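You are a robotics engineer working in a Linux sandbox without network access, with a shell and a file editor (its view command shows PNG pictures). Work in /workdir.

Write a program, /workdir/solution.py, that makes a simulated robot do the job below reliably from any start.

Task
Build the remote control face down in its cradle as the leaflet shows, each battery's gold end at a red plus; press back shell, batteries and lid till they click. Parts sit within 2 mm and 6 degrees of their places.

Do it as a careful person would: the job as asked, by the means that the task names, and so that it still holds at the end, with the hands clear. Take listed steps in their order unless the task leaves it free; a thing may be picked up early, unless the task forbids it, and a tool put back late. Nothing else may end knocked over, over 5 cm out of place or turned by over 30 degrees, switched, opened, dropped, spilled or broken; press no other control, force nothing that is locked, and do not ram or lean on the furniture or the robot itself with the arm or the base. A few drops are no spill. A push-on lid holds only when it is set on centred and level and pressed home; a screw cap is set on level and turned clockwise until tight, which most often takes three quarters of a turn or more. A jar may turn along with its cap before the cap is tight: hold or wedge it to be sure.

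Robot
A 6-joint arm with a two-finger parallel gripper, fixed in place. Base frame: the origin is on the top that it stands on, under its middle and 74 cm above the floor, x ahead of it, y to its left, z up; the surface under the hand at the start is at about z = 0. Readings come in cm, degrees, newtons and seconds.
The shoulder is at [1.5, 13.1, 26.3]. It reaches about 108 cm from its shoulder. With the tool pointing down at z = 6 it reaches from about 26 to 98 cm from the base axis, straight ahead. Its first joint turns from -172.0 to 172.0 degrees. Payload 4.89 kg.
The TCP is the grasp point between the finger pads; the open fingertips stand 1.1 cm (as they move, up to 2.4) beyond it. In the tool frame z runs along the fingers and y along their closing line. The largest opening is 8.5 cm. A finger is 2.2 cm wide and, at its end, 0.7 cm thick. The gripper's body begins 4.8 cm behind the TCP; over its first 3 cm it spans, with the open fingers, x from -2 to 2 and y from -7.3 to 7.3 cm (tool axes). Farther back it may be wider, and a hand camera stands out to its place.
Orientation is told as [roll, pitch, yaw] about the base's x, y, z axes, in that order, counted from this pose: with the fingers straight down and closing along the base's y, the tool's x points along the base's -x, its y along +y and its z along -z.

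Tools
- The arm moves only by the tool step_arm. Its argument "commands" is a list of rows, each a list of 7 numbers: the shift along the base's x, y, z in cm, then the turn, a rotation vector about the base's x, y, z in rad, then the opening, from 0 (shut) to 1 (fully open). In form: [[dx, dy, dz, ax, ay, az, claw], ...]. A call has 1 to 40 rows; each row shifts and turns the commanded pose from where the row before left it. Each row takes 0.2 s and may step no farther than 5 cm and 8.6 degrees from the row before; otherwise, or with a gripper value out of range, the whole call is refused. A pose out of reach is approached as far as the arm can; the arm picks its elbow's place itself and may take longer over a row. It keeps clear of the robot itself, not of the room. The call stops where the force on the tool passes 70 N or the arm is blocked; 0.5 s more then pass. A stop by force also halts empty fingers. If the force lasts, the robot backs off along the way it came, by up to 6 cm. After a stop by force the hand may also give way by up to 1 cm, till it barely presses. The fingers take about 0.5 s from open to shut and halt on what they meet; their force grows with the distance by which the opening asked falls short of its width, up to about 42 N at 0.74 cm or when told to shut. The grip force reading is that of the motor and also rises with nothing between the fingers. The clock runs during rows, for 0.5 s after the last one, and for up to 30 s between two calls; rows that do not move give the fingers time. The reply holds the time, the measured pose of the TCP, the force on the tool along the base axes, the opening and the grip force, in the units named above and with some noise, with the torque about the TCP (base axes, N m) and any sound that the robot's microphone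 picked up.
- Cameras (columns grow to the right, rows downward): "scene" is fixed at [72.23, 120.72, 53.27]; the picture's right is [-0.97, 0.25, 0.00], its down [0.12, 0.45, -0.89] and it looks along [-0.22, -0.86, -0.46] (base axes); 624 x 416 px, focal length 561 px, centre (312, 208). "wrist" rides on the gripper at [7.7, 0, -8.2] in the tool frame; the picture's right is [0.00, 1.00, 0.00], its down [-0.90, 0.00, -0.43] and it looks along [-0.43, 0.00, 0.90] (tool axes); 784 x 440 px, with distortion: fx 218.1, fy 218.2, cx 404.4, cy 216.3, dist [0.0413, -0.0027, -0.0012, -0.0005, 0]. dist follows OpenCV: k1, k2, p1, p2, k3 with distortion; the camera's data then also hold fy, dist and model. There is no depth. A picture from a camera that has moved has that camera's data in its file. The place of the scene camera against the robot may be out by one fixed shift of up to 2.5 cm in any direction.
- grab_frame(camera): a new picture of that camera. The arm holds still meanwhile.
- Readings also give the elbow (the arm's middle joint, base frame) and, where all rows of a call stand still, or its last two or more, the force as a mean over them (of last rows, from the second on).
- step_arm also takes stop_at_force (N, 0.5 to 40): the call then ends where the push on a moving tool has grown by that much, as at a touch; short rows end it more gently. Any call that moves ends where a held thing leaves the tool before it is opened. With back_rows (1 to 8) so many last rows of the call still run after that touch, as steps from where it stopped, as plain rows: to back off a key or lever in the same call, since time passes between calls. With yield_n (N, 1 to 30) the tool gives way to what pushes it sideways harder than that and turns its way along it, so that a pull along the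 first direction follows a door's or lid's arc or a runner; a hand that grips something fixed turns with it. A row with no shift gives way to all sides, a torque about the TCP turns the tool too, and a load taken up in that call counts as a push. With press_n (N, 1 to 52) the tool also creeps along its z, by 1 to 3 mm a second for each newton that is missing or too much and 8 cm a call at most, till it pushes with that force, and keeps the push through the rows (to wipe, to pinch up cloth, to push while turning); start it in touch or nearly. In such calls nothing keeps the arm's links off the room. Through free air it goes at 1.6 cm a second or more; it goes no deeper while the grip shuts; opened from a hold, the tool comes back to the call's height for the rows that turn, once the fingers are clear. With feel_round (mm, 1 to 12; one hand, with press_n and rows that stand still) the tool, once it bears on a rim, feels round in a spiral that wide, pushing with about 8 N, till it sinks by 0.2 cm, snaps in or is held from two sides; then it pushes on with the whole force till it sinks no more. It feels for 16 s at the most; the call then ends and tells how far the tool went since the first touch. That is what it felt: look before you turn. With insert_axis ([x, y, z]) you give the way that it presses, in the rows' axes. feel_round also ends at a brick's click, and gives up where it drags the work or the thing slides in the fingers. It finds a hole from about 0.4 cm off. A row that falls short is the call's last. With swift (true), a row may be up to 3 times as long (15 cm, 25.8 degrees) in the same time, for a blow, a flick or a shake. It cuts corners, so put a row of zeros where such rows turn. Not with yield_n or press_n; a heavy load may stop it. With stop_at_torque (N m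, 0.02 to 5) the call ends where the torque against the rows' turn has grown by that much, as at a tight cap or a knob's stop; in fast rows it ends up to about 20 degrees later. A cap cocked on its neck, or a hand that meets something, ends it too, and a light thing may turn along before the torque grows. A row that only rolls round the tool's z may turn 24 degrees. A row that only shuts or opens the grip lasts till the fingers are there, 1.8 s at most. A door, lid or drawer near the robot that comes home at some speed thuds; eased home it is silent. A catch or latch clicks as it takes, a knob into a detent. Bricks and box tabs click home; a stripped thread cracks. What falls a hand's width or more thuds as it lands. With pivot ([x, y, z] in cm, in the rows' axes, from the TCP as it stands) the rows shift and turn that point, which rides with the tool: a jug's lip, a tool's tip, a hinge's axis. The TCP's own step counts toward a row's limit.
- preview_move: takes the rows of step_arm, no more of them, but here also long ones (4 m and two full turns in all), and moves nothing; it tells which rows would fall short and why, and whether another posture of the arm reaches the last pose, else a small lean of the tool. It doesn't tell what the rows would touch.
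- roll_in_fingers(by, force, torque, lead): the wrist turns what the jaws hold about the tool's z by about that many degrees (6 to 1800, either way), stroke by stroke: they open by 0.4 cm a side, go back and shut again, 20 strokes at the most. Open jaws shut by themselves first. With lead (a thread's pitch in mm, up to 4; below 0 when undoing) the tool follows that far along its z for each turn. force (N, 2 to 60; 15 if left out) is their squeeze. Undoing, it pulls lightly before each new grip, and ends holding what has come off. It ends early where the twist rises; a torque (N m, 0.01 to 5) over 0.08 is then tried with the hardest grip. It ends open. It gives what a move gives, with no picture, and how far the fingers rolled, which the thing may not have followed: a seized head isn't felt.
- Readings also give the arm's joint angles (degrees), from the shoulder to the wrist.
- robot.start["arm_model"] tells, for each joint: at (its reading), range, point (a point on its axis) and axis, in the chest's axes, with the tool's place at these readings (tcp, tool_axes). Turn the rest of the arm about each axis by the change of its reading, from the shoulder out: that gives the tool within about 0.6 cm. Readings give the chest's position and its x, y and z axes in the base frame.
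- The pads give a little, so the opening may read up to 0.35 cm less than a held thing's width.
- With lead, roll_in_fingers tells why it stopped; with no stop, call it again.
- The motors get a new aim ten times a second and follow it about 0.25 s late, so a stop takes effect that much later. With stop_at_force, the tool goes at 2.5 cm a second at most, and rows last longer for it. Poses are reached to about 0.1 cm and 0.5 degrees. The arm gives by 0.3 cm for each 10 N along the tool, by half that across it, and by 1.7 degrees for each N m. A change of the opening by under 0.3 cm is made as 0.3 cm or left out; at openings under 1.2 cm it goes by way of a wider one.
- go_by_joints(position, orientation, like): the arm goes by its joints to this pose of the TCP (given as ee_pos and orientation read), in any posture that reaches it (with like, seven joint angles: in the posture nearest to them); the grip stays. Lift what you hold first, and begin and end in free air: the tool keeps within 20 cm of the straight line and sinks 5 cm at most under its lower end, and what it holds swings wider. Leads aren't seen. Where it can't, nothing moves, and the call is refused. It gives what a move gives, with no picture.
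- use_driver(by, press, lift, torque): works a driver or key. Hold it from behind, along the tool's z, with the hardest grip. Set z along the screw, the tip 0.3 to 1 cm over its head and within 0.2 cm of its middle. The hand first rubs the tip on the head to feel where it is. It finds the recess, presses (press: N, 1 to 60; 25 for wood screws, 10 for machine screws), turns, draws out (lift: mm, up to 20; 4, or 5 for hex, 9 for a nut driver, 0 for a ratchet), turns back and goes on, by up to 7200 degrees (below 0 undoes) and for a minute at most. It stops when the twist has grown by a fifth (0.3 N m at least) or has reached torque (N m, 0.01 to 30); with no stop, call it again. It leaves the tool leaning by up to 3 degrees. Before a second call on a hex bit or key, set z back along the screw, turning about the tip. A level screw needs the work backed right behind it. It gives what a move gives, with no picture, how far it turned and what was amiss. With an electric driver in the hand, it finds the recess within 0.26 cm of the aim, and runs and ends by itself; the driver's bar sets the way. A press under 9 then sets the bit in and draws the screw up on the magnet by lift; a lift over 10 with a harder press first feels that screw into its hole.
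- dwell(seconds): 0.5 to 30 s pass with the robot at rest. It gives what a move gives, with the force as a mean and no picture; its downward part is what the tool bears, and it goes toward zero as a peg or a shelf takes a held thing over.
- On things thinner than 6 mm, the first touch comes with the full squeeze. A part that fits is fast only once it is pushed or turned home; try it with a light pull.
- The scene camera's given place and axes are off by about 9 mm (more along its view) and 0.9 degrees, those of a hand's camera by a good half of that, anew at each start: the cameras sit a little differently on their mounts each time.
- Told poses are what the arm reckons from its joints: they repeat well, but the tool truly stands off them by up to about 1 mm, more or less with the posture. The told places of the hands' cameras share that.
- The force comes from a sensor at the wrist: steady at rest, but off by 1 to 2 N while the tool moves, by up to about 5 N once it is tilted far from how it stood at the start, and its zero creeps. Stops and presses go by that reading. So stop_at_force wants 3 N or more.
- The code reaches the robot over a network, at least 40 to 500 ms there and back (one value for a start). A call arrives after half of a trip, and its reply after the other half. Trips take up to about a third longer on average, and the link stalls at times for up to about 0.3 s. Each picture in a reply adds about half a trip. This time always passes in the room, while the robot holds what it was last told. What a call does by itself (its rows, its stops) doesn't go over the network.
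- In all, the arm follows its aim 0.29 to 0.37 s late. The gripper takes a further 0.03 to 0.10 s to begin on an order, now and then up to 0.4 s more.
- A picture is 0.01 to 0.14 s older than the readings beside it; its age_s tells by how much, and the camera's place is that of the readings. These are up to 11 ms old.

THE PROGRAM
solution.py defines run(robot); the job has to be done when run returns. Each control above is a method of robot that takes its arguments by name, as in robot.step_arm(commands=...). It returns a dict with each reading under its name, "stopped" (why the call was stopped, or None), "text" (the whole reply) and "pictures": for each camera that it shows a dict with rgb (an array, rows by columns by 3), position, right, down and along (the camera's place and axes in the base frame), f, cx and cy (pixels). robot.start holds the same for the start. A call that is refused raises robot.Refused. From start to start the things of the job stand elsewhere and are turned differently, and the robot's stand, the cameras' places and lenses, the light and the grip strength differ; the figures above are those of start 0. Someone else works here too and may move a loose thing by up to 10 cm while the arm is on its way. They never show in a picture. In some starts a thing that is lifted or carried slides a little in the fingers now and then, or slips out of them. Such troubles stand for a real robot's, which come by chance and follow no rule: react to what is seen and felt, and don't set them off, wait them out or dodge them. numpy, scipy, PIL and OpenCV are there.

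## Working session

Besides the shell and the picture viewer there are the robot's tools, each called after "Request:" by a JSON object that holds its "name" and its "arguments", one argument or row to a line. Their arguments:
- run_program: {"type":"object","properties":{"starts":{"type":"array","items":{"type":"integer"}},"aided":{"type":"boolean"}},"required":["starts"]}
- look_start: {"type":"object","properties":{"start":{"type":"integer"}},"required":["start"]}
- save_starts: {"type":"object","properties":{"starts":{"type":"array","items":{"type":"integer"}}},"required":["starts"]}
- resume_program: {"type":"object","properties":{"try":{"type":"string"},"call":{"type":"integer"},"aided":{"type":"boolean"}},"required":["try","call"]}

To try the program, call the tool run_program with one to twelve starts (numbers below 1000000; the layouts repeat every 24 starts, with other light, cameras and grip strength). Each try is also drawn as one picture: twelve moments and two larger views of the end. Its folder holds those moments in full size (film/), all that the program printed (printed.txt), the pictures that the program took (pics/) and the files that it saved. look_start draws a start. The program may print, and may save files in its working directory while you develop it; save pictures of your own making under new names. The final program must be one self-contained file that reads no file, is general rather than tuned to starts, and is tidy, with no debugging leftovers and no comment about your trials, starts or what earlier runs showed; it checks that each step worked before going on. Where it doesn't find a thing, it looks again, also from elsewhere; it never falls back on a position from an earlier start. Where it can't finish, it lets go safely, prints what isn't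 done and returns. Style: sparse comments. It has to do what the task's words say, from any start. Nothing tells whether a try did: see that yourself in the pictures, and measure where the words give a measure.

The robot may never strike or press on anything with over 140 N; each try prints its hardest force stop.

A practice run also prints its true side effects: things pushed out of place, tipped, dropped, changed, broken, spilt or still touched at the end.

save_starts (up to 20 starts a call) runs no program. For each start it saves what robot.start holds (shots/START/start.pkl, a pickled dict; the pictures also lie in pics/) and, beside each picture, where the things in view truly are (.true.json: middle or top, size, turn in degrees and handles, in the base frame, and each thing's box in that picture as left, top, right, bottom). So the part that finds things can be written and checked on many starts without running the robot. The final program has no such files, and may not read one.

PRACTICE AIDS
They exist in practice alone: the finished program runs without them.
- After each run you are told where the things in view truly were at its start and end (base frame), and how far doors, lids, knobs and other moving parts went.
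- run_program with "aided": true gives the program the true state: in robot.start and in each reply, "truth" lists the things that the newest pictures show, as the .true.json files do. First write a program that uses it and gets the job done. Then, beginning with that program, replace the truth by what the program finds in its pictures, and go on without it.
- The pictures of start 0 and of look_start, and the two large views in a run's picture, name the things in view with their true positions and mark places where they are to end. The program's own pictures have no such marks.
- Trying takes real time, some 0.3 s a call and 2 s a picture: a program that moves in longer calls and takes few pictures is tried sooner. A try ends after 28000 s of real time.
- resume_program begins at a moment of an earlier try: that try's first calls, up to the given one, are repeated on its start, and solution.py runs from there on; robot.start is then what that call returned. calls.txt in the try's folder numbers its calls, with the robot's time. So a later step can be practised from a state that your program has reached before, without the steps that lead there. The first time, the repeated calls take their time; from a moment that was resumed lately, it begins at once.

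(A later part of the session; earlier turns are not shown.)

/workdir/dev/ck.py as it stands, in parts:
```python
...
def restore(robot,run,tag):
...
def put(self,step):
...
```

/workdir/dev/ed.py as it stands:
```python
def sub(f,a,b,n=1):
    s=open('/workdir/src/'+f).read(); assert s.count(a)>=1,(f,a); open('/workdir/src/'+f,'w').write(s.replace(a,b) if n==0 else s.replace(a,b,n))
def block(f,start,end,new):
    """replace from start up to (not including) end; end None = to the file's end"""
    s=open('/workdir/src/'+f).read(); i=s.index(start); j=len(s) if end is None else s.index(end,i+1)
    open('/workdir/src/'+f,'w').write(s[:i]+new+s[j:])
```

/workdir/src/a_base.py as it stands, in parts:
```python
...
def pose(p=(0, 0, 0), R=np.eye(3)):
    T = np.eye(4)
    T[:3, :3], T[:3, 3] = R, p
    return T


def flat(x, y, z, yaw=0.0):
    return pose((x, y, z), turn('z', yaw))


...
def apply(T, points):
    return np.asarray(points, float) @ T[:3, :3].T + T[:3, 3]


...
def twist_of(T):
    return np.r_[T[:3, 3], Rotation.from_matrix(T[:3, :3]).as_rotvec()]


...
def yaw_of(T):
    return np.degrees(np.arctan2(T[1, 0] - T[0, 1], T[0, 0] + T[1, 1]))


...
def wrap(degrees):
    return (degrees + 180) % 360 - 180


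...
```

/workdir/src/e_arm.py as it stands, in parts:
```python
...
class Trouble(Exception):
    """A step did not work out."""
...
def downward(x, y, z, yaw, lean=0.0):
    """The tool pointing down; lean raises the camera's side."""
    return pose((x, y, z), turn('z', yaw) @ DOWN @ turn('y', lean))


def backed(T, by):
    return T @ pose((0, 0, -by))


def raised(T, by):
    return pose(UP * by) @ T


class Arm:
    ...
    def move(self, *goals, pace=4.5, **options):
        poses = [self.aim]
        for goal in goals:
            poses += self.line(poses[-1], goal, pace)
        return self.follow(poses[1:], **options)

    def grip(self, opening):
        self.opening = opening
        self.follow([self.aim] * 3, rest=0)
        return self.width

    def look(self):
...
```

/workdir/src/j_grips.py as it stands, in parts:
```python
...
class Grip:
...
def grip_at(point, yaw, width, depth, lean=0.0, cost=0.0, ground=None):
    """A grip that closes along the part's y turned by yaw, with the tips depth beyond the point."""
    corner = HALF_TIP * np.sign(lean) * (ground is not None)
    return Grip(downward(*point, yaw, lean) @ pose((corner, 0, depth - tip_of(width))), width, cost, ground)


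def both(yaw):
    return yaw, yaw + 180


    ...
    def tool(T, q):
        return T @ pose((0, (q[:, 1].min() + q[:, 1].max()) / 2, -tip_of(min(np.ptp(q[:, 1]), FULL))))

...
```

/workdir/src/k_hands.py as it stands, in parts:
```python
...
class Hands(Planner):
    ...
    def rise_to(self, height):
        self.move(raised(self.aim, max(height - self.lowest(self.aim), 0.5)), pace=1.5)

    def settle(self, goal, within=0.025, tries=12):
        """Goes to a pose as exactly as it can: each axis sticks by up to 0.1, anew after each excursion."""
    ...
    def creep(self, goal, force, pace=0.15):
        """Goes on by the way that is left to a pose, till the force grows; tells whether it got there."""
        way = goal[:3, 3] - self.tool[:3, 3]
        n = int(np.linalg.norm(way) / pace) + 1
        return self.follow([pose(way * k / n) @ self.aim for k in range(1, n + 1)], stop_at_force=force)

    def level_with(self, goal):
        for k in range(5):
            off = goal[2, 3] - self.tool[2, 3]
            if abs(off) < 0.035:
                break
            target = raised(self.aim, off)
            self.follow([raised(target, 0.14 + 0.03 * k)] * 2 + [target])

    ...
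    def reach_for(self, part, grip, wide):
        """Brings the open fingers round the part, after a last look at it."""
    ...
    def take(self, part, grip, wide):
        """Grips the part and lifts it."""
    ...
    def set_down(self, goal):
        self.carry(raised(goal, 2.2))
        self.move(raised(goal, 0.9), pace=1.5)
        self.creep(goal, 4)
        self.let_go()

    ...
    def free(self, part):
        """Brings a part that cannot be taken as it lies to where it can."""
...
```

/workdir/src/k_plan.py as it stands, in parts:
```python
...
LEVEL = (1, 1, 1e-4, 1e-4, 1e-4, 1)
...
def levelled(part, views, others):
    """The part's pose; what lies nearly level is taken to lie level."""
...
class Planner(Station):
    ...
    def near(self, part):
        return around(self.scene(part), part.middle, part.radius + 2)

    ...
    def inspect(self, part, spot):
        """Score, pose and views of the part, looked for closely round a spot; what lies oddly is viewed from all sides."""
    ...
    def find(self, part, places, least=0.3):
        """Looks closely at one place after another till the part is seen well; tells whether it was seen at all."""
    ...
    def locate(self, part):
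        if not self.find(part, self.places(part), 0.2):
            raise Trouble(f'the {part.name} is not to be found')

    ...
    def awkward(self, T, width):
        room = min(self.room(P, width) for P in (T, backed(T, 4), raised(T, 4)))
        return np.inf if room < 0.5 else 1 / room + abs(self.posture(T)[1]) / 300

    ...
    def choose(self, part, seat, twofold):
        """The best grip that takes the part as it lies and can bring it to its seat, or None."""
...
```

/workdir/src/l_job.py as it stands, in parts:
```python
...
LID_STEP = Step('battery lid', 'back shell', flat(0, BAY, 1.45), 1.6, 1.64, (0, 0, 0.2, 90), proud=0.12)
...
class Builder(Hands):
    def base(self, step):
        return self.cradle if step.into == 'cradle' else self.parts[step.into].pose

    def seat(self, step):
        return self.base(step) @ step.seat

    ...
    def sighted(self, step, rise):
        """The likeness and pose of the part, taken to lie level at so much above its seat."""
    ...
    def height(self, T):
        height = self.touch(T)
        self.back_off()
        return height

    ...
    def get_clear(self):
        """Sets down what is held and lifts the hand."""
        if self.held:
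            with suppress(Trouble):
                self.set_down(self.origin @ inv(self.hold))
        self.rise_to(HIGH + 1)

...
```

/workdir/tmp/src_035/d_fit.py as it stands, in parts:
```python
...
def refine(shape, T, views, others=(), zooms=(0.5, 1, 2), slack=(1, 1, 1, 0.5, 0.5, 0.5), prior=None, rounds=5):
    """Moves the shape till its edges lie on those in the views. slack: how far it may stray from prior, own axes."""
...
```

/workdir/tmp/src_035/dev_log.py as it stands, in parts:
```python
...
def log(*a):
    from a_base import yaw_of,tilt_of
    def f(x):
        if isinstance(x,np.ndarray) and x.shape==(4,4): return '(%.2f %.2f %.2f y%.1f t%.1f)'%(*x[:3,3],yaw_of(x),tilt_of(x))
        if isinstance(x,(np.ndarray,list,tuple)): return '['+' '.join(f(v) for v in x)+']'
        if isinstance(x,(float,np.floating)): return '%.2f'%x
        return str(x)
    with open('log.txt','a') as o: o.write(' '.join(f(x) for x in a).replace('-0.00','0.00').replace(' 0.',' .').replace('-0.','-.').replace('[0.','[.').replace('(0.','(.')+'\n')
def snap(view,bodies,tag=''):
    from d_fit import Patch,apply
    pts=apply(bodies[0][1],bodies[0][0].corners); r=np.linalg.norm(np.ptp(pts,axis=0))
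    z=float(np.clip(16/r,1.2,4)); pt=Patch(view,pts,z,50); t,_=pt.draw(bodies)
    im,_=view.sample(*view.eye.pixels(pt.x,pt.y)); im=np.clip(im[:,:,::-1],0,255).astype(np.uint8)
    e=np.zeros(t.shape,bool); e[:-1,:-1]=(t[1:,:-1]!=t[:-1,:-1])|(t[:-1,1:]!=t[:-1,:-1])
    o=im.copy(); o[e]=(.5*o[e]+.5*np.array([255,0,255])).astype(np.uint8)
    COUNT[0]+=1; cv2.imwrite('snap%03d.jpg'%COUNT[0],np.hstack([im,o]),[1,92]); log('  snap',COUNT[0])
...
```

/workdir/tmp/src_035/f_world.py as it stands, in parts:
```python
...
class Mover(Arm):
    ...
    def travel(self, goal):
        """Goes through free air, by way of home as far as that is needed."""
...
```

```bash
cd /workdir; ls runs/047_start72/pics | sed 's/^[0-9]*//' | sort | uniq -c; ls runs/047_start72 | grep -v "snap\|pin" | tr '\n' ' '; grep -n "grab_frame" runs/047_start72/calls.txt | sed -n '140,150p'; python3 - <<'E'
import re,glob,numpy as np,collections
D=collections.defaultdict(list)
for r in glob.glob('runs/04[27]_*/log.txt')+glob.glob('runs/035_*/log.txt'):
    step=None
    for l in open(r):
        if l.startswith('== check'): step=l.split()[2]
        if l.startswith('hold'):
            v=[float(x) for x in re.findall(r'-?\d*\.\d+',l)]; D[step].append(v[:7]+[int(r.split('start')[1].split('/')[0])])
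for k,v in D.items():
    v=np.array(v); a=v[:,3]; x=v[:,4]; y=v[:,5]
    print(k[:9],len(v),'rot med %.2f mad %.2f'%(np.median(a),1.48*np.median(abs(a-np.median(a)))),'x med %.2f mad %.2f y mad %.2f'%(np.median(x),1.48*np.median(abs(x-np.median(x))),1.48*np.median(abs(y))),'out',[(int(q[7]),q[3],q[4]) for q in v.tolist() if abs(q[3])>1.3 or abs(q[4])>.1][:8])
E
```

```text
      1 _scene.json
      1 _scene.png
    543 _wrist.json
    543 _wrist.png
calls.txt ck_back_shell.pkl ck_battery_lid.pkl ck_circuit_board.pkl ck_display.pkl ck_display_frame.pkl ck_first_battery.pkl ck_front_shell.pkl ck_infrared_window.pkl ck_key_mat.pkl ck_power_key.pkl ck_rocker.pkl ck_second_battery.pkl film film.png log.txt pics printed.txt solution.py texts.txt 484:484 751.3 s grab_frame
486:486 752.9 s grab_frame
488:488 754.6 s grab_frame
496:496 779.1 s grab_frame
498:498 780.6 s grab_frame
500:500 782.0 s grab_frame
506:506 790.5 s grab_frame
508:508 792.2 s grab_frame
510:510 793.9 s grab_frame
518:518 818.6 s grab_frame
520:520 820.0 s grab_frame
front_she 44 rot med 0.04 mad 0.10 x med 0.01 mad 0.03 y mad 0.01 out [(59, -0.38, 0.2)]
display_f 24 rot med -0.24 mad 0.40 x med -0.02 mad 0.03 y mad 0.06 out []
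display 24 rot med -0.15 mad 0.27 x med -0.03 mad 0.02 y mad 0.04 out [(72, -0.29, -0.12)]
rocker 24 rot med 0.22 mad 0.56 x med -0.03 mad 0.02 y mad 0.01 out [(90, 1.5, 0.0), (61, 1.18, -0.22), (63, 1.55, -0.04)]
power_key 23 rot med -0.39 mad 1.10 x med -0.04 mad 0.04 y mad 0.01 out [(76, 1.93, -0.01), (75, -3.32, -0.06), (91, -0.69, -0.12), (63, 3.37, -0.01), (79, -2.33, 0.04), (80, -4.24, -0.04), (56, -1.76, -0.05), (58, -3.44, -0.11)]
key_mat 21 rot med 0.13 mad 0.24 x med 0.00 mad 0.03 y mad 0.03 out [(68, 0.28, 0.23), (58, 0.31, 0.12)]
infrared_ 21 rot med 0.45 mad 1.11 x med -0.05 mad 0.04 y mad 0.01 out [(75, 1.79, -0.08), (77, 2.53, -0.05), (83, -3.6, 0.01), (70, 2.61, -0.07), (79, -2.72, -0.03), (60, -1.33, -0.06), (80, -1.95, -0.02), (58, 1.44, -0.06)]
circuit_b 30 rot med 0.15 mad 0.44 x med 0.00 mad 0.02 y mad 0.02 out [(76, 3.19, 0.08), (72, 2.65, 0.0), (72, 2.04, -0.01), (72, 1.7, 0.01)]
back_shel 21 rot med -0.02 mad 0.12 x med 0.00 mad 0.03 y mad 0.01 out []
first_bat 21 rot med 0.16 mad 0.41 x med 0.01 mad 0.03 y mad 0.03 out []
second_ba 21 rot med 0.29 mad 0.27 x med 0.00 mad 0.03 y mad 0.01 out [(61, 7.66, 0.01), (70, 2.67, 0.0)]
battery_l 22 rot med 0.15 mad 0.41 x med 0.01 mad 0.02 y mad 0.01 out []
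```

```bash
cd /workdir; sed -n '720,775p' runs/047_start80/calls.txt | awk '{printf "%s:%s:%s ", $1,$2,substr($4,1,4)}'; echo; sed -n '560,640p' runs/047_start72/calls.txt | awk '{printf "%s:%s:%s ", $1,$2,substr($4,1,4)}'; grep -n "first touch" runs/047_start72/texts.txt | cut -c1-80 | head -5; cat src/dev_log.py
```

```text
720:1399.6:step 721:1402.4:step 722:1402.9:grab 723:1405.2:step 724:1405.7:grab 725:1408.1:step 726:1408.5:grab 727:1415.1:step 728:1416.6:step 729:1417.0:grab 730:1419.0:step 731:1419.4:grab 732:1421.4:step 733:1421.9:grab 734:1423.6:step 735:1424.1:grab 736:1426.6:step 737:1428.7:step 738:1430.6:step 739:1432.5:step 740:1434.5:step 741:1436.2:step 742:1437.8:step 743:1441.9:step 744:1442.4:grab 745:1444.6:step 746:1445.1:grab 747:1447.7:step 748:1449.4:step 749:1451.1:step 750:1452.8:step 751:1454.9:step 752:1456.6:step 753:1457.1:grab 754:1459.0:step 755:1459.5:grab 756:1461.5:step 757:1461.9:grab 758:1464.1:step 759:1464.5:grab 760:1466.9:step 761:1467.3:grab 762:1469.7:step 763:1470.1:grab 764:1479.4:step 765:1479.8:grab 766:1484.6:step 767:1485.0:grab 768:1494.2:step 769:1494.6:grab 770:1508.8:step 771:1509.4:grab 772:1511.7:step 773:1512.1:grab 774:1514.5:step 775:1515.0:grab 
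560:888.0:grab 561:889.4:step 562:891.0:step 563:892.3:step 564:893.6:step 565:894.7:step 566:896.0:step 567:896.1:grab 568:897.5:step 569:897.6:grab 570:899.0:step 571:899.0:grab 572:900.9:step 573:902.4:step 574:904.8:step 575:906.3:step 576:907.8:step 577:907.9:grab 578:909.5:step 579:909.6:grab 580:911.1:step 581:911.2:grab 582:922.0:step 583:923.5:step 584:926.2:step 585:930.9:step 586:932.5:step 587:933.6:step 588:934.9:step 589:935.0:grab 590:936.4:step 591:936.5:grab 592:937.8:step 593:937.9:grab 594:939.7:step 595:941.2:step 596:943.6:step 597:945.1:step 598:946.6:step 599:946.7:grab 600:948.3:step 601:948.4:grab 602:949.9:step 603:950.0:grab 604:960.5:step 605:962.0:step 606:964.8:step 607:969.3:step 608:970.8:step 609:972.0:step 610:973.3:step 611:973.4:grab 612:974.7:step 613:974.8:grab 614:976.2:step 615:976.3:grab 616:978.1:step 617:979.6:step 618:982.1:step 619:983.6:step 620:985.3:step 621:985.4:grab 622:986.9:step 623:987.0:grab 624:988.6:step 625:988.7:grab 626:998.7:step 627:1000.2:step 628:1003.1:step 629:1008.0:step 630:1009.5:step 631:1010.6:step 632:1012.0:step 633:1012.0:grab 634:1013.4:step 635:1013.5:grab 636:1014.9:step 637:1015.0:grab 638:1016.8:step 639:1018.3:step 640:1020.6:step 448:448 step_arm the tool went since the first touch: [-0.14, 0.02, -0.34] ["joi
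559:559 step_arm the tool went since the first touch: [-0.12, 0.13, -0.1] | stop
673:673 step_arm the tool went since the first touch: [-0.16, 0.02, -0.09] | sto
790:790 step_arm the tool went since the first touch: [-0.14, 0.1, -0.34] | stop
905:905 step_arm the tool went since the first touch: [-0.16, 0.08, -0.11] | sto
import numpy as np, cv2, os
COUNT=[0]
def log(*a):
    from a_base import yaw_of,tilt_of
    def f(x):
        if isinstance(x,np.ndarray) and x.shape==(4,4): return '(%.2f %.2f %.2f y%.1f t%.1f)'%(*x[:3,3],yaw_of(x),tilt_of(x))
        if isinstance(x,(np.ndarray,list,tuple)): return '['+' '.join(f(v) for v in x)+']'
        if isinstance(x,(float,np.floating)): return '%.2f'%x
        return str(x)
    with open('log.txt','a') as o: o.write(' '.join(f(x) for x in a).replace('-0.00','0.00').replace(' 0.',' .').replace('-0.','-.').replace('[0.','[.').replace('(0.','(.')+'\n')
def snap(view,bodies,tag=''):
    from d_fit import Patch,apply
    pts=apply(bodies[0][1],bodies[0][0].corners); r=np.linalg.norm(np.ptp(pts,axis=0))
    z=float(np.clip(16/r,1.2,4)); pt=Patch(view,pts,z,50); t,_=pt.draw(bodies)
    im,_=view.sample(*view.eye.pixels(pt.x,pt.y)); im=np.clip(im[:,:,::-1],0,255).astype(np.uint8)
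    e=np.zeros(t.shape,bool); e[:-1,:-1]=(t[1:,:-1]!=t[:-1,:-1])|(t[:-1,1:]!=t[:-1,:-1])
    o=im.copy(); o[e]=(.5*o[e]+.5*np.array([255,0,255])).astype(np.uint8)
    COUNT[0]+=1; cv2.imwrite('snap%03d.jpg'%COUNT[0],np.hstack([im,o]),[1,92]); log('  snap',COUNT[0])
HOOK=[]
def checkpoint(b,tag):
    for h in HOOK: h(b,str(tag).replace(' ','_'))
DEBUG=[]
BUILDER=[]
```

```bash
cd /workdir; cat > solution.py <<'E'
import sys; sys.path[:0]=['/workdir/src','/workdir/dev']
from ck import *
def run(robot):
    b=restore(robot,'047_start80','battery_lid'); b.reply=robot.start if 'ee_pos' in robot.start else robot.dwell(seconds=.5)
    b.aim=b.tool; b.opening=2.81; w=b.width; seat=b.seat(LID_STEP)
    def see(tag):
        snap(b.look(),[(LID,seat)]); log(tag,b.width,b.reply['grip_force'],b.reply['ft_force'],str([t for t in b.robot.truth if 'lid' in t['name']])[:170])
    see('start')
    b.grip(b.opening+.34); see('open1')
    b.grip(w+.5); see('open2')
    b.move(backed(b.aim,.8),pace=.4,rest=0); see('back1')
    b.move(backed(b.aim,2.7),pace=2); see('back2')
E
```

```text
(no output)
```

Request:
{"name": "resume_program", "arguments": {
  "try": "047_start80",
  "call": 746,
  "aided": true
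}}

```text
start 80: the program ran to its end; ended at 1457 s after 9 calls; force stops 0; side effects: none; picture: runs/048_start80/film.png
truly, at the start (base frame, cm): front shell middle [81.3, 43.3, 2.2], turned -111.0 degrees; display frame middle [71.3, 38.3, 1.7], turned -133.0 degrees; display middle [65.5, 43.2, 1.7], turned -128.0 degrees; key mat middle [28.8, 25.9, 0.4], turned 121.0 degrees; temperature rocker middle [43.4, 37.5, 0.4], turned 75.0 degrees; power key middle [56.9, 31.8, 1.2], turned 51.0 degrees; infrared window middle [33.9, 1.7, 0.6], turned 86.0 degrees; circuit board middle [44.6, 18.4, 2.1], turned -136.0 degrees; back shell middle [80.1, 48.5, 0.8], turned -150.0 degrees; black battery middle [36.2, 15.5, 1.5], turned -134.0 degrees; black battery middle [17.2, 21.7, 0.5], turned 91.0 degrees; battery lid middle [39.5, 9.2, 1.7], turned -134.0 degrees; remote control leaflet middle [63.9, 0.0, 13.3], turned -128.0 degrees; filter cassette leaflet middle [30.6, -34.8, 13.3], turned -135.0 degrees; clogged filter middle [25.7, 1.8, 0.8], turned -45.0 degrees; black thumb nut middle [15.8, -5.9, 5.0], turned -135.0 degrees
truly, at the end (base frame, cm): front shell middle [52.2, 26.9, 2.2], turned -135.0 degrees; back shell middle [52.2, 26.9, 3.0], turned -135.0 degrees; battery lid middle [49.0, 30.1, 3.9], turned -135.0 degrees; parts board middle [63.7, 37.9, 0.8], turned -130.0 degrees; parts board middle [38.8, 16.8, 0.8], turned -134.0 degrees; remote control leaflet middle [63.9, 0.0, 13.3], turned -128.0 degrees; clogged filter middle [25.7, 1.8, 0.8], turned -45.0 degrees
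```

```bash
cd /workdir; dev/L | cut -c1-260; dev/P $(ls -d runs/* | tail -1 | cut -d/ -f2):1,2,3,4,5
```

```text
  snap 1
start 3.08 17.40 [.20 -.60 .40] [{'name': 'battery lid', 'centre': [49.1, 30.2, 4.1], 'size': [3.1, 5.4, .2], 'yaw': -135.0, 'tilt': 1, 'foot_top_z': [4.0, 4.2]}] # 2
open1 3.18 .10 [-.10 -.60 .70] [{'name': 'battery lid', 'centre': [49.0, 30.1, 3.9], 'size': [3.1, 5.4, .2], 'yaw': -135.0, 'tilt': 0, 'foot_top_z': [3.8, 3.9]}] # 3
open2 3.60 .00 [-.10 -.50 .50] [{'name': 'battery lid', 'centre': [49.0, 30.1, 3.9], 'size': [3.1, 5.4, .2], 'yaw': -135.0, 'tilt': 0, 'foot_top_z': [3.8, 3.9]}] # 4
back1 3.60 .00 [.00 -.30 -.10] [{'name': 'battery lid', 'centre': [49.0, 30.1, 3.9], 'size': [3.1, 5.4, .2], 'yaw': -135.0, 'tilt': 0, 'foot_top_z': [3.8, 3.9]}] # 5
back2 3.60 .00 [.30 -.60 -.10] [{'name': 'battery lid', 'centre': [49.0, 30.1, 3.9], 'size': [3.1, 5.4, .2], 'yaw': -135.0, 'tilt': 0, 'foot_top_z': [3.8, 3.9]}]
```

View /workdir/tmp/s.png

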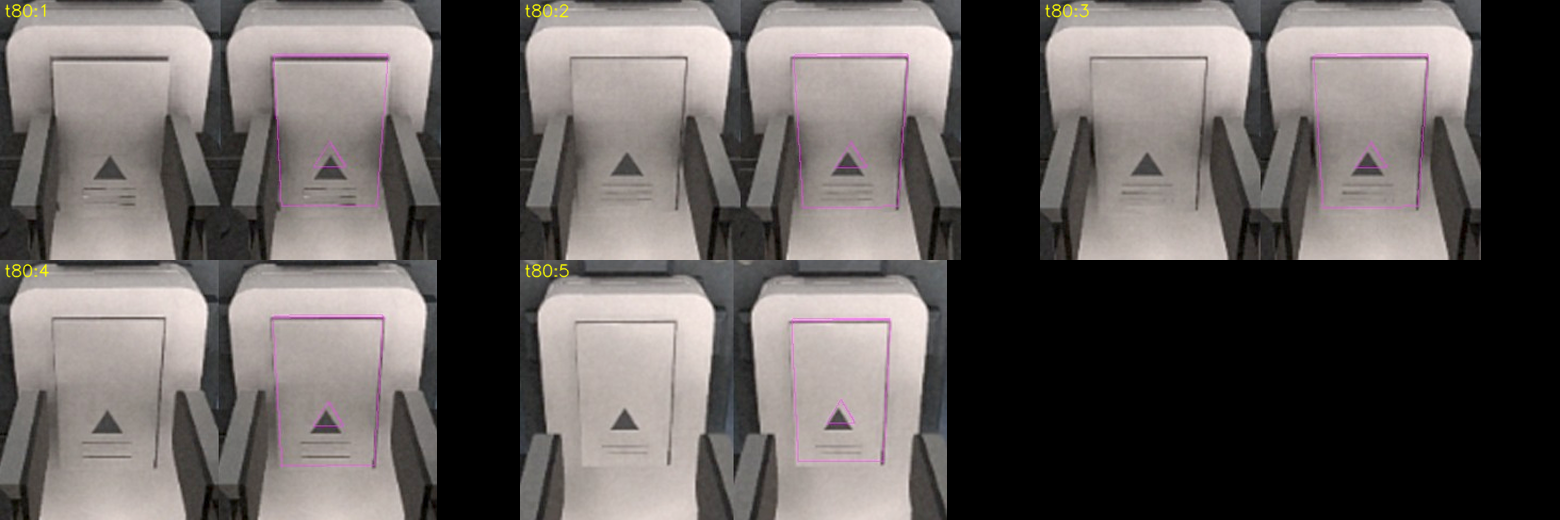

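```bash
cd /workdir; cat > solution.py <<'E'
import sys; sys.path[:0]=['/workdir/src','/workdir/dev']
from ck import *
def run(robot):
    b=restore(robot,'047_start80','battery_lid'); b.reply=robot.start if 'ee_pos' in robot.start else robot.dwell(seconds=.5)
    b.aim=b.tool; b.opening=2.81; w=b.width; seat=b.seat(LID_STEP)
    def see(tag):
        snap(b.look(),[(LID,seat)]); log(tag,b.width,b.reply['grip_force'],b.reply['ft_force'],str([t for t in b.robot.truth if 'lid' in t['name']])[:170])
    see('start')
    b.grip(3.58); see('open2')
    b.move(backed(b.aim,.8),pace=.4,rest=0); see('back1')
    b.move(backed(b.aim,2.7),pace=2); see('back2')
E
```

```text
(no output)
```

Request:
{"name": "resume_program", "arguments": {
  "try": "047_start80",
  "call": 747,
  "aided": true
}}

```text
start 80: the program ran to its end; ended at 1456 s after 7 calls; force stops 0; side effects: none; picture: runs/049_start80/film.png
truly, at the start (base frame, cm): front shell middle [81.3, 43.3, 2.2], turned -111.0 degrees; display frame middle [71.3, 38.3, 1.7], turned -133.0 degrees; display middle [65.5, 43.2, 1.7], turned -128.0 degrees; key mat middle [28.8, 25.9, 0.4], turned 121.0 degrees; temperature rocker middle [43.4, 37.5, 0.4], turned 75.0 degrees; power key middle [56.9, 31.8, 1.2], turned 51.0 degrees; infrared window middle [33.9, 1.7, 0.6], turned 86.0 degrees; circuit board middle [44.6, 18.4, 2.1], turned -136.0 degrees; back shell middle [80.1, 48.5, 0.8], turned -150.0 degrees; black battery middle [36.2, 15.5, 1.5], turned -134.0 degrees; black battery middle [17.2, 21.7, 0.5], turned 91.0 degrees; battery lid middle [39.5, 9.2, 1.7], turned -134.0 degrees; remote control leaflet middle [63.9, 0.0, 13.3], turned -128.0 degrees; filter cassette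 leaflet middle [30.6, -34.8, 13.3], turned -135.0 degrees; clogged filter middle [25.7, 1.8, 0.8], turned -45.0 degrees; black thumb nut middle [15.8, -5.9, 5.0], turned -135.0 degrees
truly, at the end (base frame, cm): front shell middle [52.2, 26.9, 2.2], turned -135.0 degrees; back shell middle [52.2, 26.9, 3.0], turned -135.0 degrees; battery lid middle [49.3, 30.0, 3.9], turned 49.0 degrees; parts board middle [63.7, 37.9, 0.8], turned -130.0 degrees; parts board middle [38.8, 16.8, 0.8], turned -134.0 degrees; remote control leaflet middle [63.9, 0.0, 13.3], turned -128.0 degrees; clogged filter middle [25.7, 1.8, 0.8], turned -45.0 degrees
```

```bash
cd /workdir; dev/L | cut -c1-200; dev/P $(ls -d runs/* | tail -1 | cut -d/ -f2):1,2,3
```

```text
  snap 1
start 3.18 .10 [.10 -.60 1.20] [{'name': 'battery lid', 'centre': [49.3, 30.0, 3.9], 'size': [3.1, 5.4, .2], 'yaw': 49.0, 'tilt': 180, 'foot_top_z': [3.8, 4.0]}] # 2
open2 3.60 .00 [-.20 -.40 .30] [{'name': 'battery lid', 'centre': [49.3, 30.0, 3.9], 'size': [3.1, 5.4, .2], 'yaw': 49.0, 'tilt': 179, 'foot_top_z': [3.8, 4.0]}] # 3
back1 3.60 .10 [.30 -.70 .30] [{'name': 'battery lid', 'centre': [49.3, 30.0, 3.9], 'size': [3.1, 5.4, .2], 'yaw': 49.0, 'tilt': 179, 'foot_top_z': [3.8, 4.0]}] # 4
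back2 3.60 .20 [.20 -.90 -.60] [{'name': 'battery lid', 'centre': [49.3, 30.0, 3.9], 'size': [3.1, 5.4, .2], 'yaw': 49.0, 'tilt': 179, 'foot_top_z': [3.8, 4.0]}]
```

View /workdir/tmp/s.png

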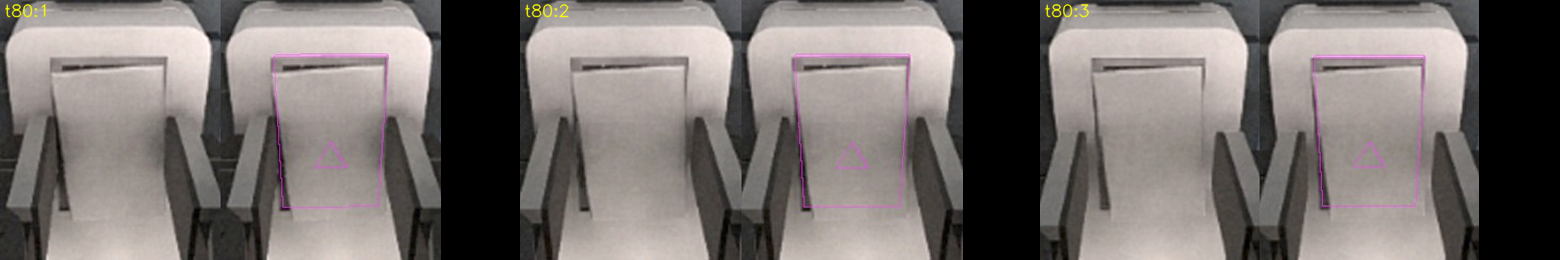

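```bash
cd /workdir; cat > solution.py <<'E'
import sys; sys.path[:0]=['/workdir/src','/workdir/dev']
from ck import *
def run(robot):
    b=restore(robot,'047_start77','front_shell'); lid=b.parts['battery lid']; rng=np.random.default_rng(1)
    b.locate(lid); home=lid.pose.copy(); res={k:[] for k in 'AB'}
    def fetch():
        for k in range(6):
            b.locate(lid)
            try:
                plan=b.choose(lid,home,False)
                if not plan: b.free(lid); continue
                b.take(lid,plan[0],plan[2]); b.set_down(home@inv(b.hold)); b.locate(lid)
                if gap(lid.pose,home)[0]<.4: return
            except Trouble as t: log('!T',t); b.get_clear()
        raise Trouble('lost')
    g=FITTING_GRIPS[LID][0]
    if b.awkward(home@g.pose,4)>9: g=FITTING_GRIPS[LID][1]
    new=True
    try:
      for n in range(110):
        if new: b.reach_for(lid,g,3.8); lid.misses=[]; goal=lid.pose@g.pose; P0=lid.pose; new=False
        else: b.move(goal,rest=2)
        v='AB'[n%2]
        b.grip(2.81); w=b.width; b.move(raised(goal,.35),rest=2+int(rng.integers(3)))
        if v=='A': b.grip(b.opening+.34); b.grip(w+.5)
        else: b.grip(w+.5)
        view=b.look(); t=[t for t in b.robot.truth if 'lid' in t['name']]
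        P=refine(LID,P0,[view],b.near(lid),(1,2),LEVEL); d=twist_of(inv(P0)@P)
        bad=not t or t[0]['tilt']>5 or np.linalg.norm(np.array(t[0]['centre'])[:2]-P[:2,3])>.45
        res[v].append(None if bad else (d[0],d[1],d[5]*57.3)); P0=P
        if bad or gap(P,home)[0]>.35 or gap(P,home)[1]>5:
            log('!odd',n,v,d,str(t)[:150]); b.rise_to(HIGH); lid.doubt=4; fetch(); new=True
    except Trouble as t: log('!stop',t)
    for v,r in res.items():
        a=np.abs([x for x in r if x]); log('RES',v,len(r),'bad',r.count(None),'mean',a.mean(0),'p90',np.percentile(a,90,axis=0),'max',a.max(0))
E
```

```text
(no output)
```

Request:
{"name": "resume_program", "arguments": {
  "try": "047_start77",
  "call": 27,
  "aided": true
}}

```text
start 77: the program ran to its end; ended at 1028 s after 667 calls; force stops 0; side effects: none; picture: runs/050_start77/film.png
truly, at the start (base frame, cm): front shell middle [43.3, 48.5, 1.0], turned -142.0 degrees; display frame middle [67.3, 41.9, 1.7], turned -134.0 degrees; display middle [61.7, 46.9, 1.7], turned -129.0 degrees; key mat middle [39.8, 32.0, 0.4], turned 144.0 degrees; temperature rocker middle [83.7, 28.3, 0.4], turned 107.0 degrees; power key middle [68.6, 18.2, 0.4], turned 165.0 degrees; infrared window middle [35.3, 22.3, 0.6], turned -11.0 degrees; circuit board middle [52.9, 10.5, 2.1], turned -125.0 degrees; back shell middle [87.7, 43.7, 0.8], turned -91.0 degrees; black battery middle [38.9, 10.6, 1.3], turned 126.0 degrees; black battery middle [32.7, 31.6, 0.5], turned -130.0 degrees; battery lid middle [49.7, 0.5, 1.7], turned -123.0 degrees; parts board middle [47.6, 7.8, 0.8], turned -123.0 degrees; parts board middle [59.8, 41.6, 0.8], turned -131.0 degrees; clogged filter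 middle [29.3, -1.7, 0.8], turned -45.0 degrees
truly, at the end (base frame, cm): front shell middle [43.3, 48.5, 1.0], turned -142.0 degrees; display frame middle [67.3, 41.9, 1.7], turned -134.0 degrees; display middle [61.7, 46.9, 1.7], turned -129.0 degrees; key mat middle [39.8, 32.0, 0.4], turned 144.0 degrees; temperature rocker middle [83.7, 28.3, 0.4], turned 107.0 degrees; power key middle [68.6, 18.2, 0.4], turned 165.0 degrees; infrared window middle [35.3, 22.3, 0.6], turned -11.0 degrees; circuit board middle [53.0, 10.5, 2.1], turned -125.0 degrees; back shell middle [87.7, 43.7, 0.8], turned -91.0 degrees; black battery middle [38.8, 10.7, 1.3], turned 126.0 degrees; black battery middle [32.7, 31.6, 0.5], turned -130.0 degrees; battery lid middle [49.6, 0.5, 1.7], turned -123.0 degrees; parts board middle [47.6, 7.8, 0.8], turned -123.0 degrees; clogged filter middle [29.3, -1.7, 0.8], turned -45.0 degrees; remote control leaflet middle [74.2, -0.3, 13.3], turned -137.0 degrees; black thumb nut middle [19.4, -9.5, 5.0], turned -135.0 degrees
```

```bash
cd /workdir; dev/L | grep "^!\|RES" | cut -c1-200
```

```text
!odd 97 B [-.10 .03 .00 .00 .00 .00] [{'name': 'battery lid', 'centre': [50.1, .3, 1.7], 'size': [3.1, 5.4, .2], 'yaw': -123.0, 'tilt': 0, 'foot_top_z': [1.6, 1.8]}]
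RES A 55 bad 0 mean [.06 .03 .19] p90 [.13 .07 .41] max [.24 .13 .98]
RES B 55 bad 0 mean [.06 .03 .21] p90 [.12 .06 .54] max [.20 .12 .64]
```

```bash
cd /workdir; export OMP_NUM_THREADS=1; PYTHONPATH=dev python3 - <<'E'
from ed import *
block('k_plan.py',"    def find(self","    def locate(self",'''    def find(self, part, places, least=0.3):
        """Looks closely at one place after another till the part is seen well; tells whether it was seen at all.
        The farther from where it last was, and from the work, the better it has to be seen."""
        self.opening, best, last = FULL, (least, None), part.middle if part.score else None
        for k, place in enumerate(places):
            with suppress(Trouble):
                found = self.inspect(part, place)
                far = 0 if last is None else np.interp(np.linalg.norm(place - last), (4, 25), (0, 0.15))
                outside = np.interp(abs(apply(inv(self.cradle), place)[0] + 6), (38, 46), (0, 0.15))
                best = max(best, (found[0] - far - outside, found), key=lambda b: b[0])
            if best[0] > max(0.42 - 0.06 * k, 0.27):
                break
        if best[1]:
            part.score, part.pose, part.views = best[1]
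            part.pose, part.doubt = levelled(part, part.views, self.near(part)), 1.5
        return bool(best[1])

''')
E
cat > solution.py <<'E'
import sys; sys.path[:0]=['/workdir/src','/workdir/dev']
from ck import *
def run(robot):
    b=restore(robot,'047_start80','battery_lid'); b.reply=robot.start if 'ee_pos' in robot.start else robot.dwell(seconds=.5)
    b.aim=b.tool; b.opening=2.81; w=b.width; seat=b.seat(LID_STEP); lid=b.parts['battery lid']; rng=np.random.default_rng(1)
    b.look(); b.grip(3.58); b.move(backed(b.aim,4)); lid.score=.8
    rest=raised(seat,.15); lid.pose=rest
    top=b.height(b.base(LID_STEP)@downward(0,0,1.6,90)); log('shell top',top,'lid top',b.height(seat@LID_STEP.tops[0]))
    g=min([grip_at((0,0,0),y,3.08,0,55,0,0) for y in both(90)],key=lambda g:b.awkward(rest@g.pose,4))
    def fetch():
        for k in range(6):
            b.locate(lid)
            try:
                plan=b.choose(lid,seat,False)
                if not plan: b.free(lid); continue
                b.take(lid,plan[0],plan[2]); b.put(LID_STEP); s,P=b.sighted(LID_STEP,.15)
                if s>.15 and gap(P,rest)[0]<.2 and gap(P,rest)[1]<3: return
            except Trouble as t: log('!T',t); b.get_clear()
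        raise Trouble('lost')
    H=(.08,.2,.35,.5); res={h:[] for h in H}; new=True; fails=0
    try:
      for n in range(100):
        if new:
            b.opening=3.6; goal=rest@g.pose; b.travel(raised(goal,3)); b.settle(raised(goal,.6),.05,3); b.creep(raised(goal,-.4),3,.1)
            goal=raised(goal,b.tool[2,3]-goal[2,3]); new=False; log('ground',goal[2,3]-(rest@g.pose)[2,3])
        else: b.move(raised(goal,.3),goal,pace=.2,rest=2)
        b.level_with(goal); h=H[n%4]
        b.grip(2.81); w=b.width; b.move(raised(goal,h),rest=2+int(rng.integers(3)))
        if b.reply['grip_force']<3:
            log('!nohold',b.width); b.grip(3.6); fails+=1; new=True
            if fails>6: break
            continue
        hh=b.tool[2,3]-goal[2,3]
        b.grip(b.opening+.34); b.grip(w+.5)
        view=b.look(); t=[t for t in b.robot.truth if 'lid' in t['name']]
        P=refine(LID,rest,[view],b.near(lid),(1,2),LEVEL); d=twist_of(inv(rest)@P)
        bad=not t or t[0]['tilt']>5 or np.linalg.norm(np.array(t[0]['centre'])[:2]-rest[:2,3])>.3 or abs(wrap(t[0]['yaw']-yaw_of(seat)))>3
        res[h].append(None if bad else (d[0],d[1],d[5]*57.3,hh))
        if bad:
            log('!odd',n,h,hh,d,str(t)[22:150]); b.rise_to(HIGH); lid.pose=rest; lid.doubt=4; fetch(); new=True; lid.misses=[]
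    except Trouble as t: log('!stop',t)
    for v,r in res.items():
        a=np.abs([x for x in r if x]+[(0,0,0,0)]); log('RES',v,len(r),'bad',r.count(None),'mean',a.mean(0),'max',a.max(0))
E
```

```text
(no output)
```

Request:
{"name": "resume_program", "arguments": {
  "try": "047_start80",
  "call": 746,
  "aided": true
}}

```text
start 80: the program ran to its end; ended at 2862 s after 752 calls; force stops 0; side effects: none; picture: runs/051_start80/film.png
truly, at the start (base frame, cm): front shell middle [81.3, 43.3, 2.2], turned -111.0 degrees; display frame middle [71.3, 38.3, 1.7], turned -133.0 degrees; display middle [65.5, 43.2, 1.7], turned -128.0 degrees; key mat middle [28.8, 25.9, 0.4], turned 121.0 degrees; temperature rocker middle [43.4, 37.5, 0.4], turned 75.0 degrees; power key middle [56.9, 31.8, 1.2], turned 51.0 degrees; infrared window middle [33.9, 1.7, 0.6], turned 86.0 degrees; circuit board middle [44.6, 18.4, 2.1], turned -136.0 degrees; back shell middle [80.1, 48.5, 0.8], turned -150.0 degrees; black battery middle [36.2, 15.5, 1.5], turned -134.0 degrees; black battery middle [17.2, 21.7, 0.5], turned 91.0 degrees; battery lid middle [39.5, 9.2, 1.7], turned -134.0 degrees; remote control leaflet middle [63.9, 0.0, 13.3], turned -128.0 degrees; filter cassette leaflet middle [30.6, -34.8, 13.3], turned -135.0 degrees; clogged filter middle [25.7, 1.8, 0.8], turned -45.0 degrees; black thumb nut middle [15.8, -5.9, 5.0], turned -135.0 degrees
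truly, at the end (base frame, cm): front shell middle [52.3, 27.0, 2.2], turned -135.0 degrees; back shell middle [52.3, 27.0, 3.0], turned -135.0 degrees; battery lid middle [49.1, 30.2, 3.9], turned -135.0 degrees; parts board middle [63.7, 37.9, 0.8], turned -130.0 degrees; parts board middle [38.8, 16.8, 0.8], turned -134.0 degrees; remote control leaflet middle [63.9, 0.0, 13.3], turned -128.0 degrees; clogged filter middle [25.7, 1.8, 0.8], turned -45.0 degrees
```

```bash
cd /workdir; dev/L | grep "^!\|RES\|^shell\|^ground" | cut -c1-200 | head -50
```

```text
shell top .04 lid top .13
ground .02
!nohold 2.83
ground .01
!nohold 2.80
ground -.02
!odd 24 .08 .06 [.00 .37 .00 .00 .00 .00] ', 'centre': [49.4, 29.9, 3.9], 'size': [3.1, 5.4, .2], 'yaw': -135.0, 'tilt': 1, 'foot_top_z': [3.7, 4.0]}]
!near .25 (49.29 30.14 3.08 y0.0 t180.0)
!near .22 (47.66 31.77 2.68 y0.0 t180.0)
ground -.02
!near .24 (49.54 29.77 3.08 y0.0 t180.0)
!near .21 (47.66 31.77 2.28 y0.0 t180.0)
ground -.11
!SLID .37 [-.02 -.57 .01] [-.26 .00 .17] # 12 # 13
ground .03
!nohold 2.76
ground .01
!nohold 2.87
ground -.02
!nohold 2.83
ground .01
!nohold 2.80
ground .00
RES .08 24 bad 1 mean [.02 .09 .64 .05] max [.06 .15 1.23 .12]
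RES .20 22 bad 0 mean [.02 .10 .52 .16] max [.07 .17 1.67 .25]
RES .35 25 bad 0 mean [.02 .11 .55 .32] max [.06 .16 1.12 .36]
RES .50 23 bad 0 mean [.03 .11 .53 .45] max [.08 .34 1.59 .56]
```

```bash
cd /workdir; cat > solution.py <<'E'
import sys; sys.path[:0]=['/workdir/src','/workdir/dev']
from ck import *
def run(robot):
    b=restore(robot,'047_start80','battery_lid'); b.reply=robot.start if 'ee_pos' in robot.start else robot.dwell(seconds=.5)
    b.aim=b.tool; b.opening=2.81; w=b.width; seat=b.seat(LID_STEP); lid=b.parts['battery lid']
    stand=flat(39.61,9.13,1.63,-134.3)
    b.look(); b.grip(3.58); b.move(backed(b.aim,4)); lid.score=.8
    rest=raised(seat,.15); lid.pose=rest
    best=lambda gs:min(gs,key=lambda g:b.awkward(rest@g.pose,4)+b.awkward(stand@g.pose,4))
    g55=best([grip_at((0,0,0),y,3.08,0,55,0,0) for y in both(90)])
    G={'A':best(FITTING_GRIPS[LID][:2]),'C':best([grip_at((0,0,0),y,3.08,.28,45,0,0) for y in both(90)])}; G['B']=G['A']; G['C'].ground=None
    def to_stand(quick):
        for k in range(3 if quick else 0):
            b.opening=3.6; goal=lid.pose@g55.pose; b.travel(raised(goal,3)); b.settle(raised(goal,.6),.05,2); b.creep(raised(goal,-.4),3,.1)
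            b.grip(2.81); b.move(raised(b.aim,1),pace=.5)
            if b.reply['grip_force']>3:
                b.held,b.hold,b.origin=lid,inv(g55.pose),lid.pose; b.set_down(raised(stand,.05)@g55.pose); lid.pose=stand; lid.score=.8; return
            b.grip(3.6)
        for k in range(8):
            b.locate(lid)
            try:
                plan=b.choose(lid,stand,False)
                if not plan: b.free(lid); continue
                b.take(lid,plan[0],plan[2]); b.set_down(stand@inv(b.hold)); b.locate(lid); return
            except Trouble as t: log('!T',t); b.get_clear()
        raise Trouble('lost')
    res={v:[] for v in G}; quick=True
    def single():
        w=b.width; lid.pose,b.held=b.tool@b.hold,None; b.grip(w+.5); b.load=np.zeros((0,4)); b.move(backed(b.aim,.8),pace=.4,rest=0); b.move(backed(b.aim,2.7),pace=2)
    for n in range(75):
        v='ABC'[n%3]; lid.misses=[]
        try:
            to_stand(quick); quick=False
            b.take(lid,G[v],3.9)
            if v=='B': b.let_go=single
            b.put(LID_STEP)
            view=b.look(); t=[t for t in b.robot.truth if 'lid' in t['name']]
            P=refine(LID,rest,[view],b.near(lid),(1,2),LEVEL); d=twist_of(inv(rest)@P)
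            bad=not t or t[0]['tilt']>5 or np.linalg.norm(np.array(t[0]['centre'])[:2]-rest[:2,3])>.35 or abs(wrap(t[0]['yaw']-yaw_of(seat)))>3
            res[v].append(None if bad else (d[0],d[1],d[5]*57.3)); log('trial',n,v,bad,d)
            if bad: log('!odd',n,v,d,str(t)[22:150]); b.rise_to(HIGH); lid.pose=rest; lid.doubt=4
            else: quick=True; lid.pose=P
        except Trouble as t:
            log('!stop',n,t); b.get_clear(); quick=False
            if str(t)=='lost': break
        b.__dict__.pop('let_go',None)
    for v,r in res.items():
        a=np.abs([x for x in r if x]+[(0,0,0)]); log('RES',v,len(r),'bad',r.count(None),'mean',a.mean(0),'max',a.max(0))
E
```

```text
(no output)
```

Request:
{"name": "resume_program", "arguments": {
  "try": "047_start80",
  "call": 746,
  "aided": true
}}

```text
start 80: the program ran to its end; ended at 10241 s after 4009 calls; force stops 4, the hardest at 92 N; side effects: none; picture: runs/052_start80/film.png
truly, at the start (base frame, cm): front shell middle [81.3, 43.3, 2.2], turned -111.0 degrees; display frame middle [71.3, 38.3, 1.7], turned -133.0 degrees; display middle [65.5, 43.2, 1.7], turned -128.0 degrees; key mat middle [28.8, 25.9, 0.4], turned 121.0 degrees; temperature rocker middle [43.4, 37.5, 0.4], turned 75.0 degrees; power key middle [56.9, 31.8, 1.2], turned 51.0 degrees; infrared window middle [33.9, 1.7, 0.6], turned 86.0 degrees; circuit board middle [44.6, 18.4, 2.1], turned -136.0 degrees; back shell middle [80.1, 48.5, 0.8], turned -150.0 degrees; black battery middle [36.2, 15.5, 1.5], turned -134.0 degrees; black battery middle [17.2, 21.7, 0.5], turned 91.0 degrees; battery lid middle [39.5, 9.2, 1.7], turned -134.0 degrees; remote control leaflet middle [63.9,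 0.0, 13.3], turned -128.0 degrees; filter cassette leaflet middle [30.6, -34.8, 13.3], turned -135.0 degrees; clogged filter middle [25.7, 1.8, 0.8], turned -45.0 degrees; black thumb nut middle [15.8, -5.9, 5.0], turned -135.0 degrees
truly, at the end (base frame, cm): front shell middle [52.3, 26.9, 2.2], turned -135.0 degrees; back shell middle [52.3, 26.9, 3.0], turned -135.0 degrees; black battery middle [48.7, 29.5, 3.1], turned -134.0 degrees; black battery middle [49.5, 30.7, 3.1], turned 44.0 degrees; battery lid middle [43.8, 18.6, 0.9], turned -141.0 degrees; parts board middle [38.5, 16.3, 0.8], turned -134.0 degrees; parts board middle [63.7, 37.9, 0.8], turned -130.0 degrees; clogged filter middle [25.7, 1.8, 0.8], turned -45.0 degrees; remote control leaflet middle [70.9, -5.2, 13.3], turned -131.0 degrees; black thumb nut middle [15.8, -5.9, 5.0], turned -135.0 degrees
```

```bash
cd /workdir; dev/L | grep "^!\|RES\|^shell" | cut -c1-200 | head -50
```

```text
!stop 0 the battery lid has moved
!T the battery lid has slipped out
!T the battery lid is not held
!T the battery lid has slipped out
!SLID .33 [.03 2.52 -.02] [-.27 .00 .27] # 16 # 17
!odd 2 C [.04 .14 .00 .00 .00 -.03] ', 'centre': [49.1, 30.1, 3.9], 'size': [3.1, 5.4, .2], 'yaw': -138.0, 'tilt': 0, 'foot_top_z': [3.8, 4.0]}]
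!near .24 (49.66 29.77 3.08 y0.0 t180.0)
!near .22 (47.66 31.77 2.68 y0.0 t180.0)
!stop 4 the battery lid has slipped out
!stop 5 the battery lid has slipped out
!SLID .34 [.01 -9.92 .01] [-.54 .00 .44] # 33
!stop 8 the battery lid has turned in the fingers
!stop 12 the battery lid has slipped out
!T the battery lid is not held
!T the battery lid has slipped out
!T the battery lid has slipped out
!T the battery lid is not held
!T the battery lid has slipped out
!T the battery lid has slipped out
!stop 14 the battery lid has slipped out
!stop 16 the battery lid has slipped out
!T the battery lid has slipped out
!stop 19 the battery lid has slipped out
!near .69 (44.20 4.86 .68 y0.0 t180.0)
!T the battery lid is not held
!T the battery lid is not held
!stop 20 the fingers do not get round the battery lid
!T the battery lid is not held
!T the battery lid has slipped out
!stop 22 the battery lid has slipped out
!T the battery lid is not held
!stop 24 the battery lid has slipped out
!SLID .36 [.03 -18.86 -.08] [-.60 .00 .42] # 101
!stop 26 the battery lid has turned in the fingers
!stop 28 the battery lid has slipped out
!SLID .33 [.01 -7.54 .01] [-.52 .00 .48] # 111
!stop 29 the battery lid has turned in the fingers
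!SLID .32 [.02 -3.45 -.01] [-.46 .00 .44] # 119 # 120
!stop 34 the battery lid has slipped out
!SLID .32 [.04 -3.56 -.03] [-.50 .01 .46] # 126 # 127
!odd 36 A [-.04 .19 .00 .00 .00 -.03] ', 'centre': [49.1, 30.1, 3.9], 'size': [3.1, 5.4, .2], 'yaw': -138.0, 'tilt': 0, 'foot_top_z': [3.8, 4.0]}]
!near .26 (48.91 30.27 3.08 y0.0 t180.0)
!near .21 (47.66 31.89 2.68 y0.0 t180.0)
!SLID .33 [.00 -8.79 -.01] [-.12 .00 .02] # 137
!stop 38 the battery lid has turned in the fingers
!stop 40 the battery lid has slipped out
!T the battery lid has slipped out
!SLID .37 [.03 16.61 .03] [.29 .00 -.34] # 150
!stop 41 the battery lid has turned in the fingers
!stop 47 the battery lid has slipped out
```

```bash
cd /workdir; dev/L | grep "RES" | cut -c1-200; dev/L | grep -c "^trial"; dev/L | grep "^trial" | awk '{print $2$3, $4}' | tr '\n' ' ' | sed 's/False//g'; echo; grep -n "70 N\|blocked\|force on the tool pass" runs/052_start80/texts.txt | cut -c1-200; tail -n +1 runs/052_start80/log.txt | grep -n "" | sed -n '/!stop 47/,$p' | grep "!\|shift\|drag" | cut -c1-120 | head -40
```

```text
RES A 22 bad 1 mean [.04 .17 .62] max [.10 .24 3.71]
RES C 10 bad 2 mean [.03 .14 .77] max [.08 .22 1.25]
RES B 15 bad 0 mean [.04 .16 .60] max [.09 .28 2.72]
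47
1B  2C True 3A  6A  7B  9A  10B  11C  13B  15A  17C  18A  21A  23C  25B  27A  30A  31B  32C  33A  35C  36A True 37B  39A  42A  43B  44C  45A  46B  48A  51A  52B  54A  55B  56C  57A  60A  61B  63A  65C True 66A  67B  68C  69A  70B  72A  73B  
734:1454 step_arm stops so far: 1, the hardest at 91 N | stopped in row 3: the force on the tool passed its limit at 91 N (the readings are from after the stop); the commanded pose is now the measured
825:1545 step_arm stops so far: 2, the hardest at 91 N | stopped in row 1: the force on the tool passed its limit at 70 N (the readings are from after the stop); the commanded pose is now the measured
1657:2377 step_arm the wrist leant on something, up to 27 N | stops so far: 3, the hardest at 91 N | stopped in row 2: the arm was blocked; the commanded pose is now the measured one ["joints allow a 
2311:3031 step_arm stops so far: 4, the hardest at 92 N | stopped in row 3: the force on the tool passed its limit at 92 N (the readings are from after the stop); the commanded pose is now the measure
2691:3411 step_arm stops so far: 5, the hardest at 92 N | stopped in row 3: the force on the tool passed its limit at 88 N (the readings are from after the stop); the commanded pose is now the measure
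694:!stop 47 the battery lid has slipped out
697:shift 5.98 [(47.91 22.28 2.18 y-134.0 t135.0) (39.99 45.71 2.20 y48.8 t135.0) (39.64 45.31 .07 y49.2 t0.0)]
705:!T the battery lid is not held
710:shift 6.25 [(48.45 23.40 2.30 y45.0 t150.0) (40.02 45.74 2.33 y48.8 t150.0) (39.64 45.31 .07 y-131.6 t0.0)]
736:!stop 49 the battery lid has slipped out
749:!stop 50 the battery lid has slipped out
774:!stop 53 the battery lid has slipped out
777:shift 2.22 [(37.71 7.82 2.82 y-45.0 t180.0) (39.64 45.32 2.14 y0.0 t180.0) (39.66 45.33 .58 y-131.4 t19.0)]
785:!T the battery lid is not held
790:shift 6.71 [(36.51 8.43 3.21 y-40.0 t135.0) (39.04 44.92 2.45 y48.8 t135.0) (39.64 45.31 .05 y-48.5 t0.0)]
828:!SLID .33 [.03 .10 -.03] [-.45 .00 .30]
845:!stop 58 the battery lid has slipped out
859:!SLID .42 [.00 11.48 .00] [.03 .00 -.08]
861:!stop 59 the battery lid has turned in the fingers
886:!stop 62 the battery lid has slipped out
889:shift 2.15 [(42.58 8.28 3.07 y-11.0 t165.0) (39.70 45.39 2.11 y0.0 t180.0) (39.64 45.31 .32 y-130.8 t3.9)]
911:!stop 64 the battery lid has slipped out
914:!near .75 (46.58 4.47 .28 y0.0 t180.0)
922:!T the battery lid has slipped out
925:shift 2.39 [(44.44 5.86 2.09 y168.7 t180.0) (39.94 45.65 2.11 y0.0 t180.0) (39.62 45.30 .53 y48.3 t17.1)]
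946:!odd 65 C [.00 .11 .00 .00 .00 .02] ', 'centre': [49.1, 30.1, 3.9], 'size': [3.1, 5.4, .2], 'yaw': -154.0, 'tilt': 0
949:!near .22 (49.29 29.64 3.08 y0.0 t180.0)
950:!near .21 (47.66 31.89 2.68 y0.0 t180.0)
951:!near .20 (49.29 31.27 1.08 y0.0 t180.0)
983:!SLID .33 [.00 -.48 .00] [-.36 .00 .30]
1009:!SLID .34 [.03 -16.36 .03] [-.51 .00 .37]
1011:!stop 71 the battery lid has turned in the fingers
1039:!stop 74 the battery lid has slipped out
```

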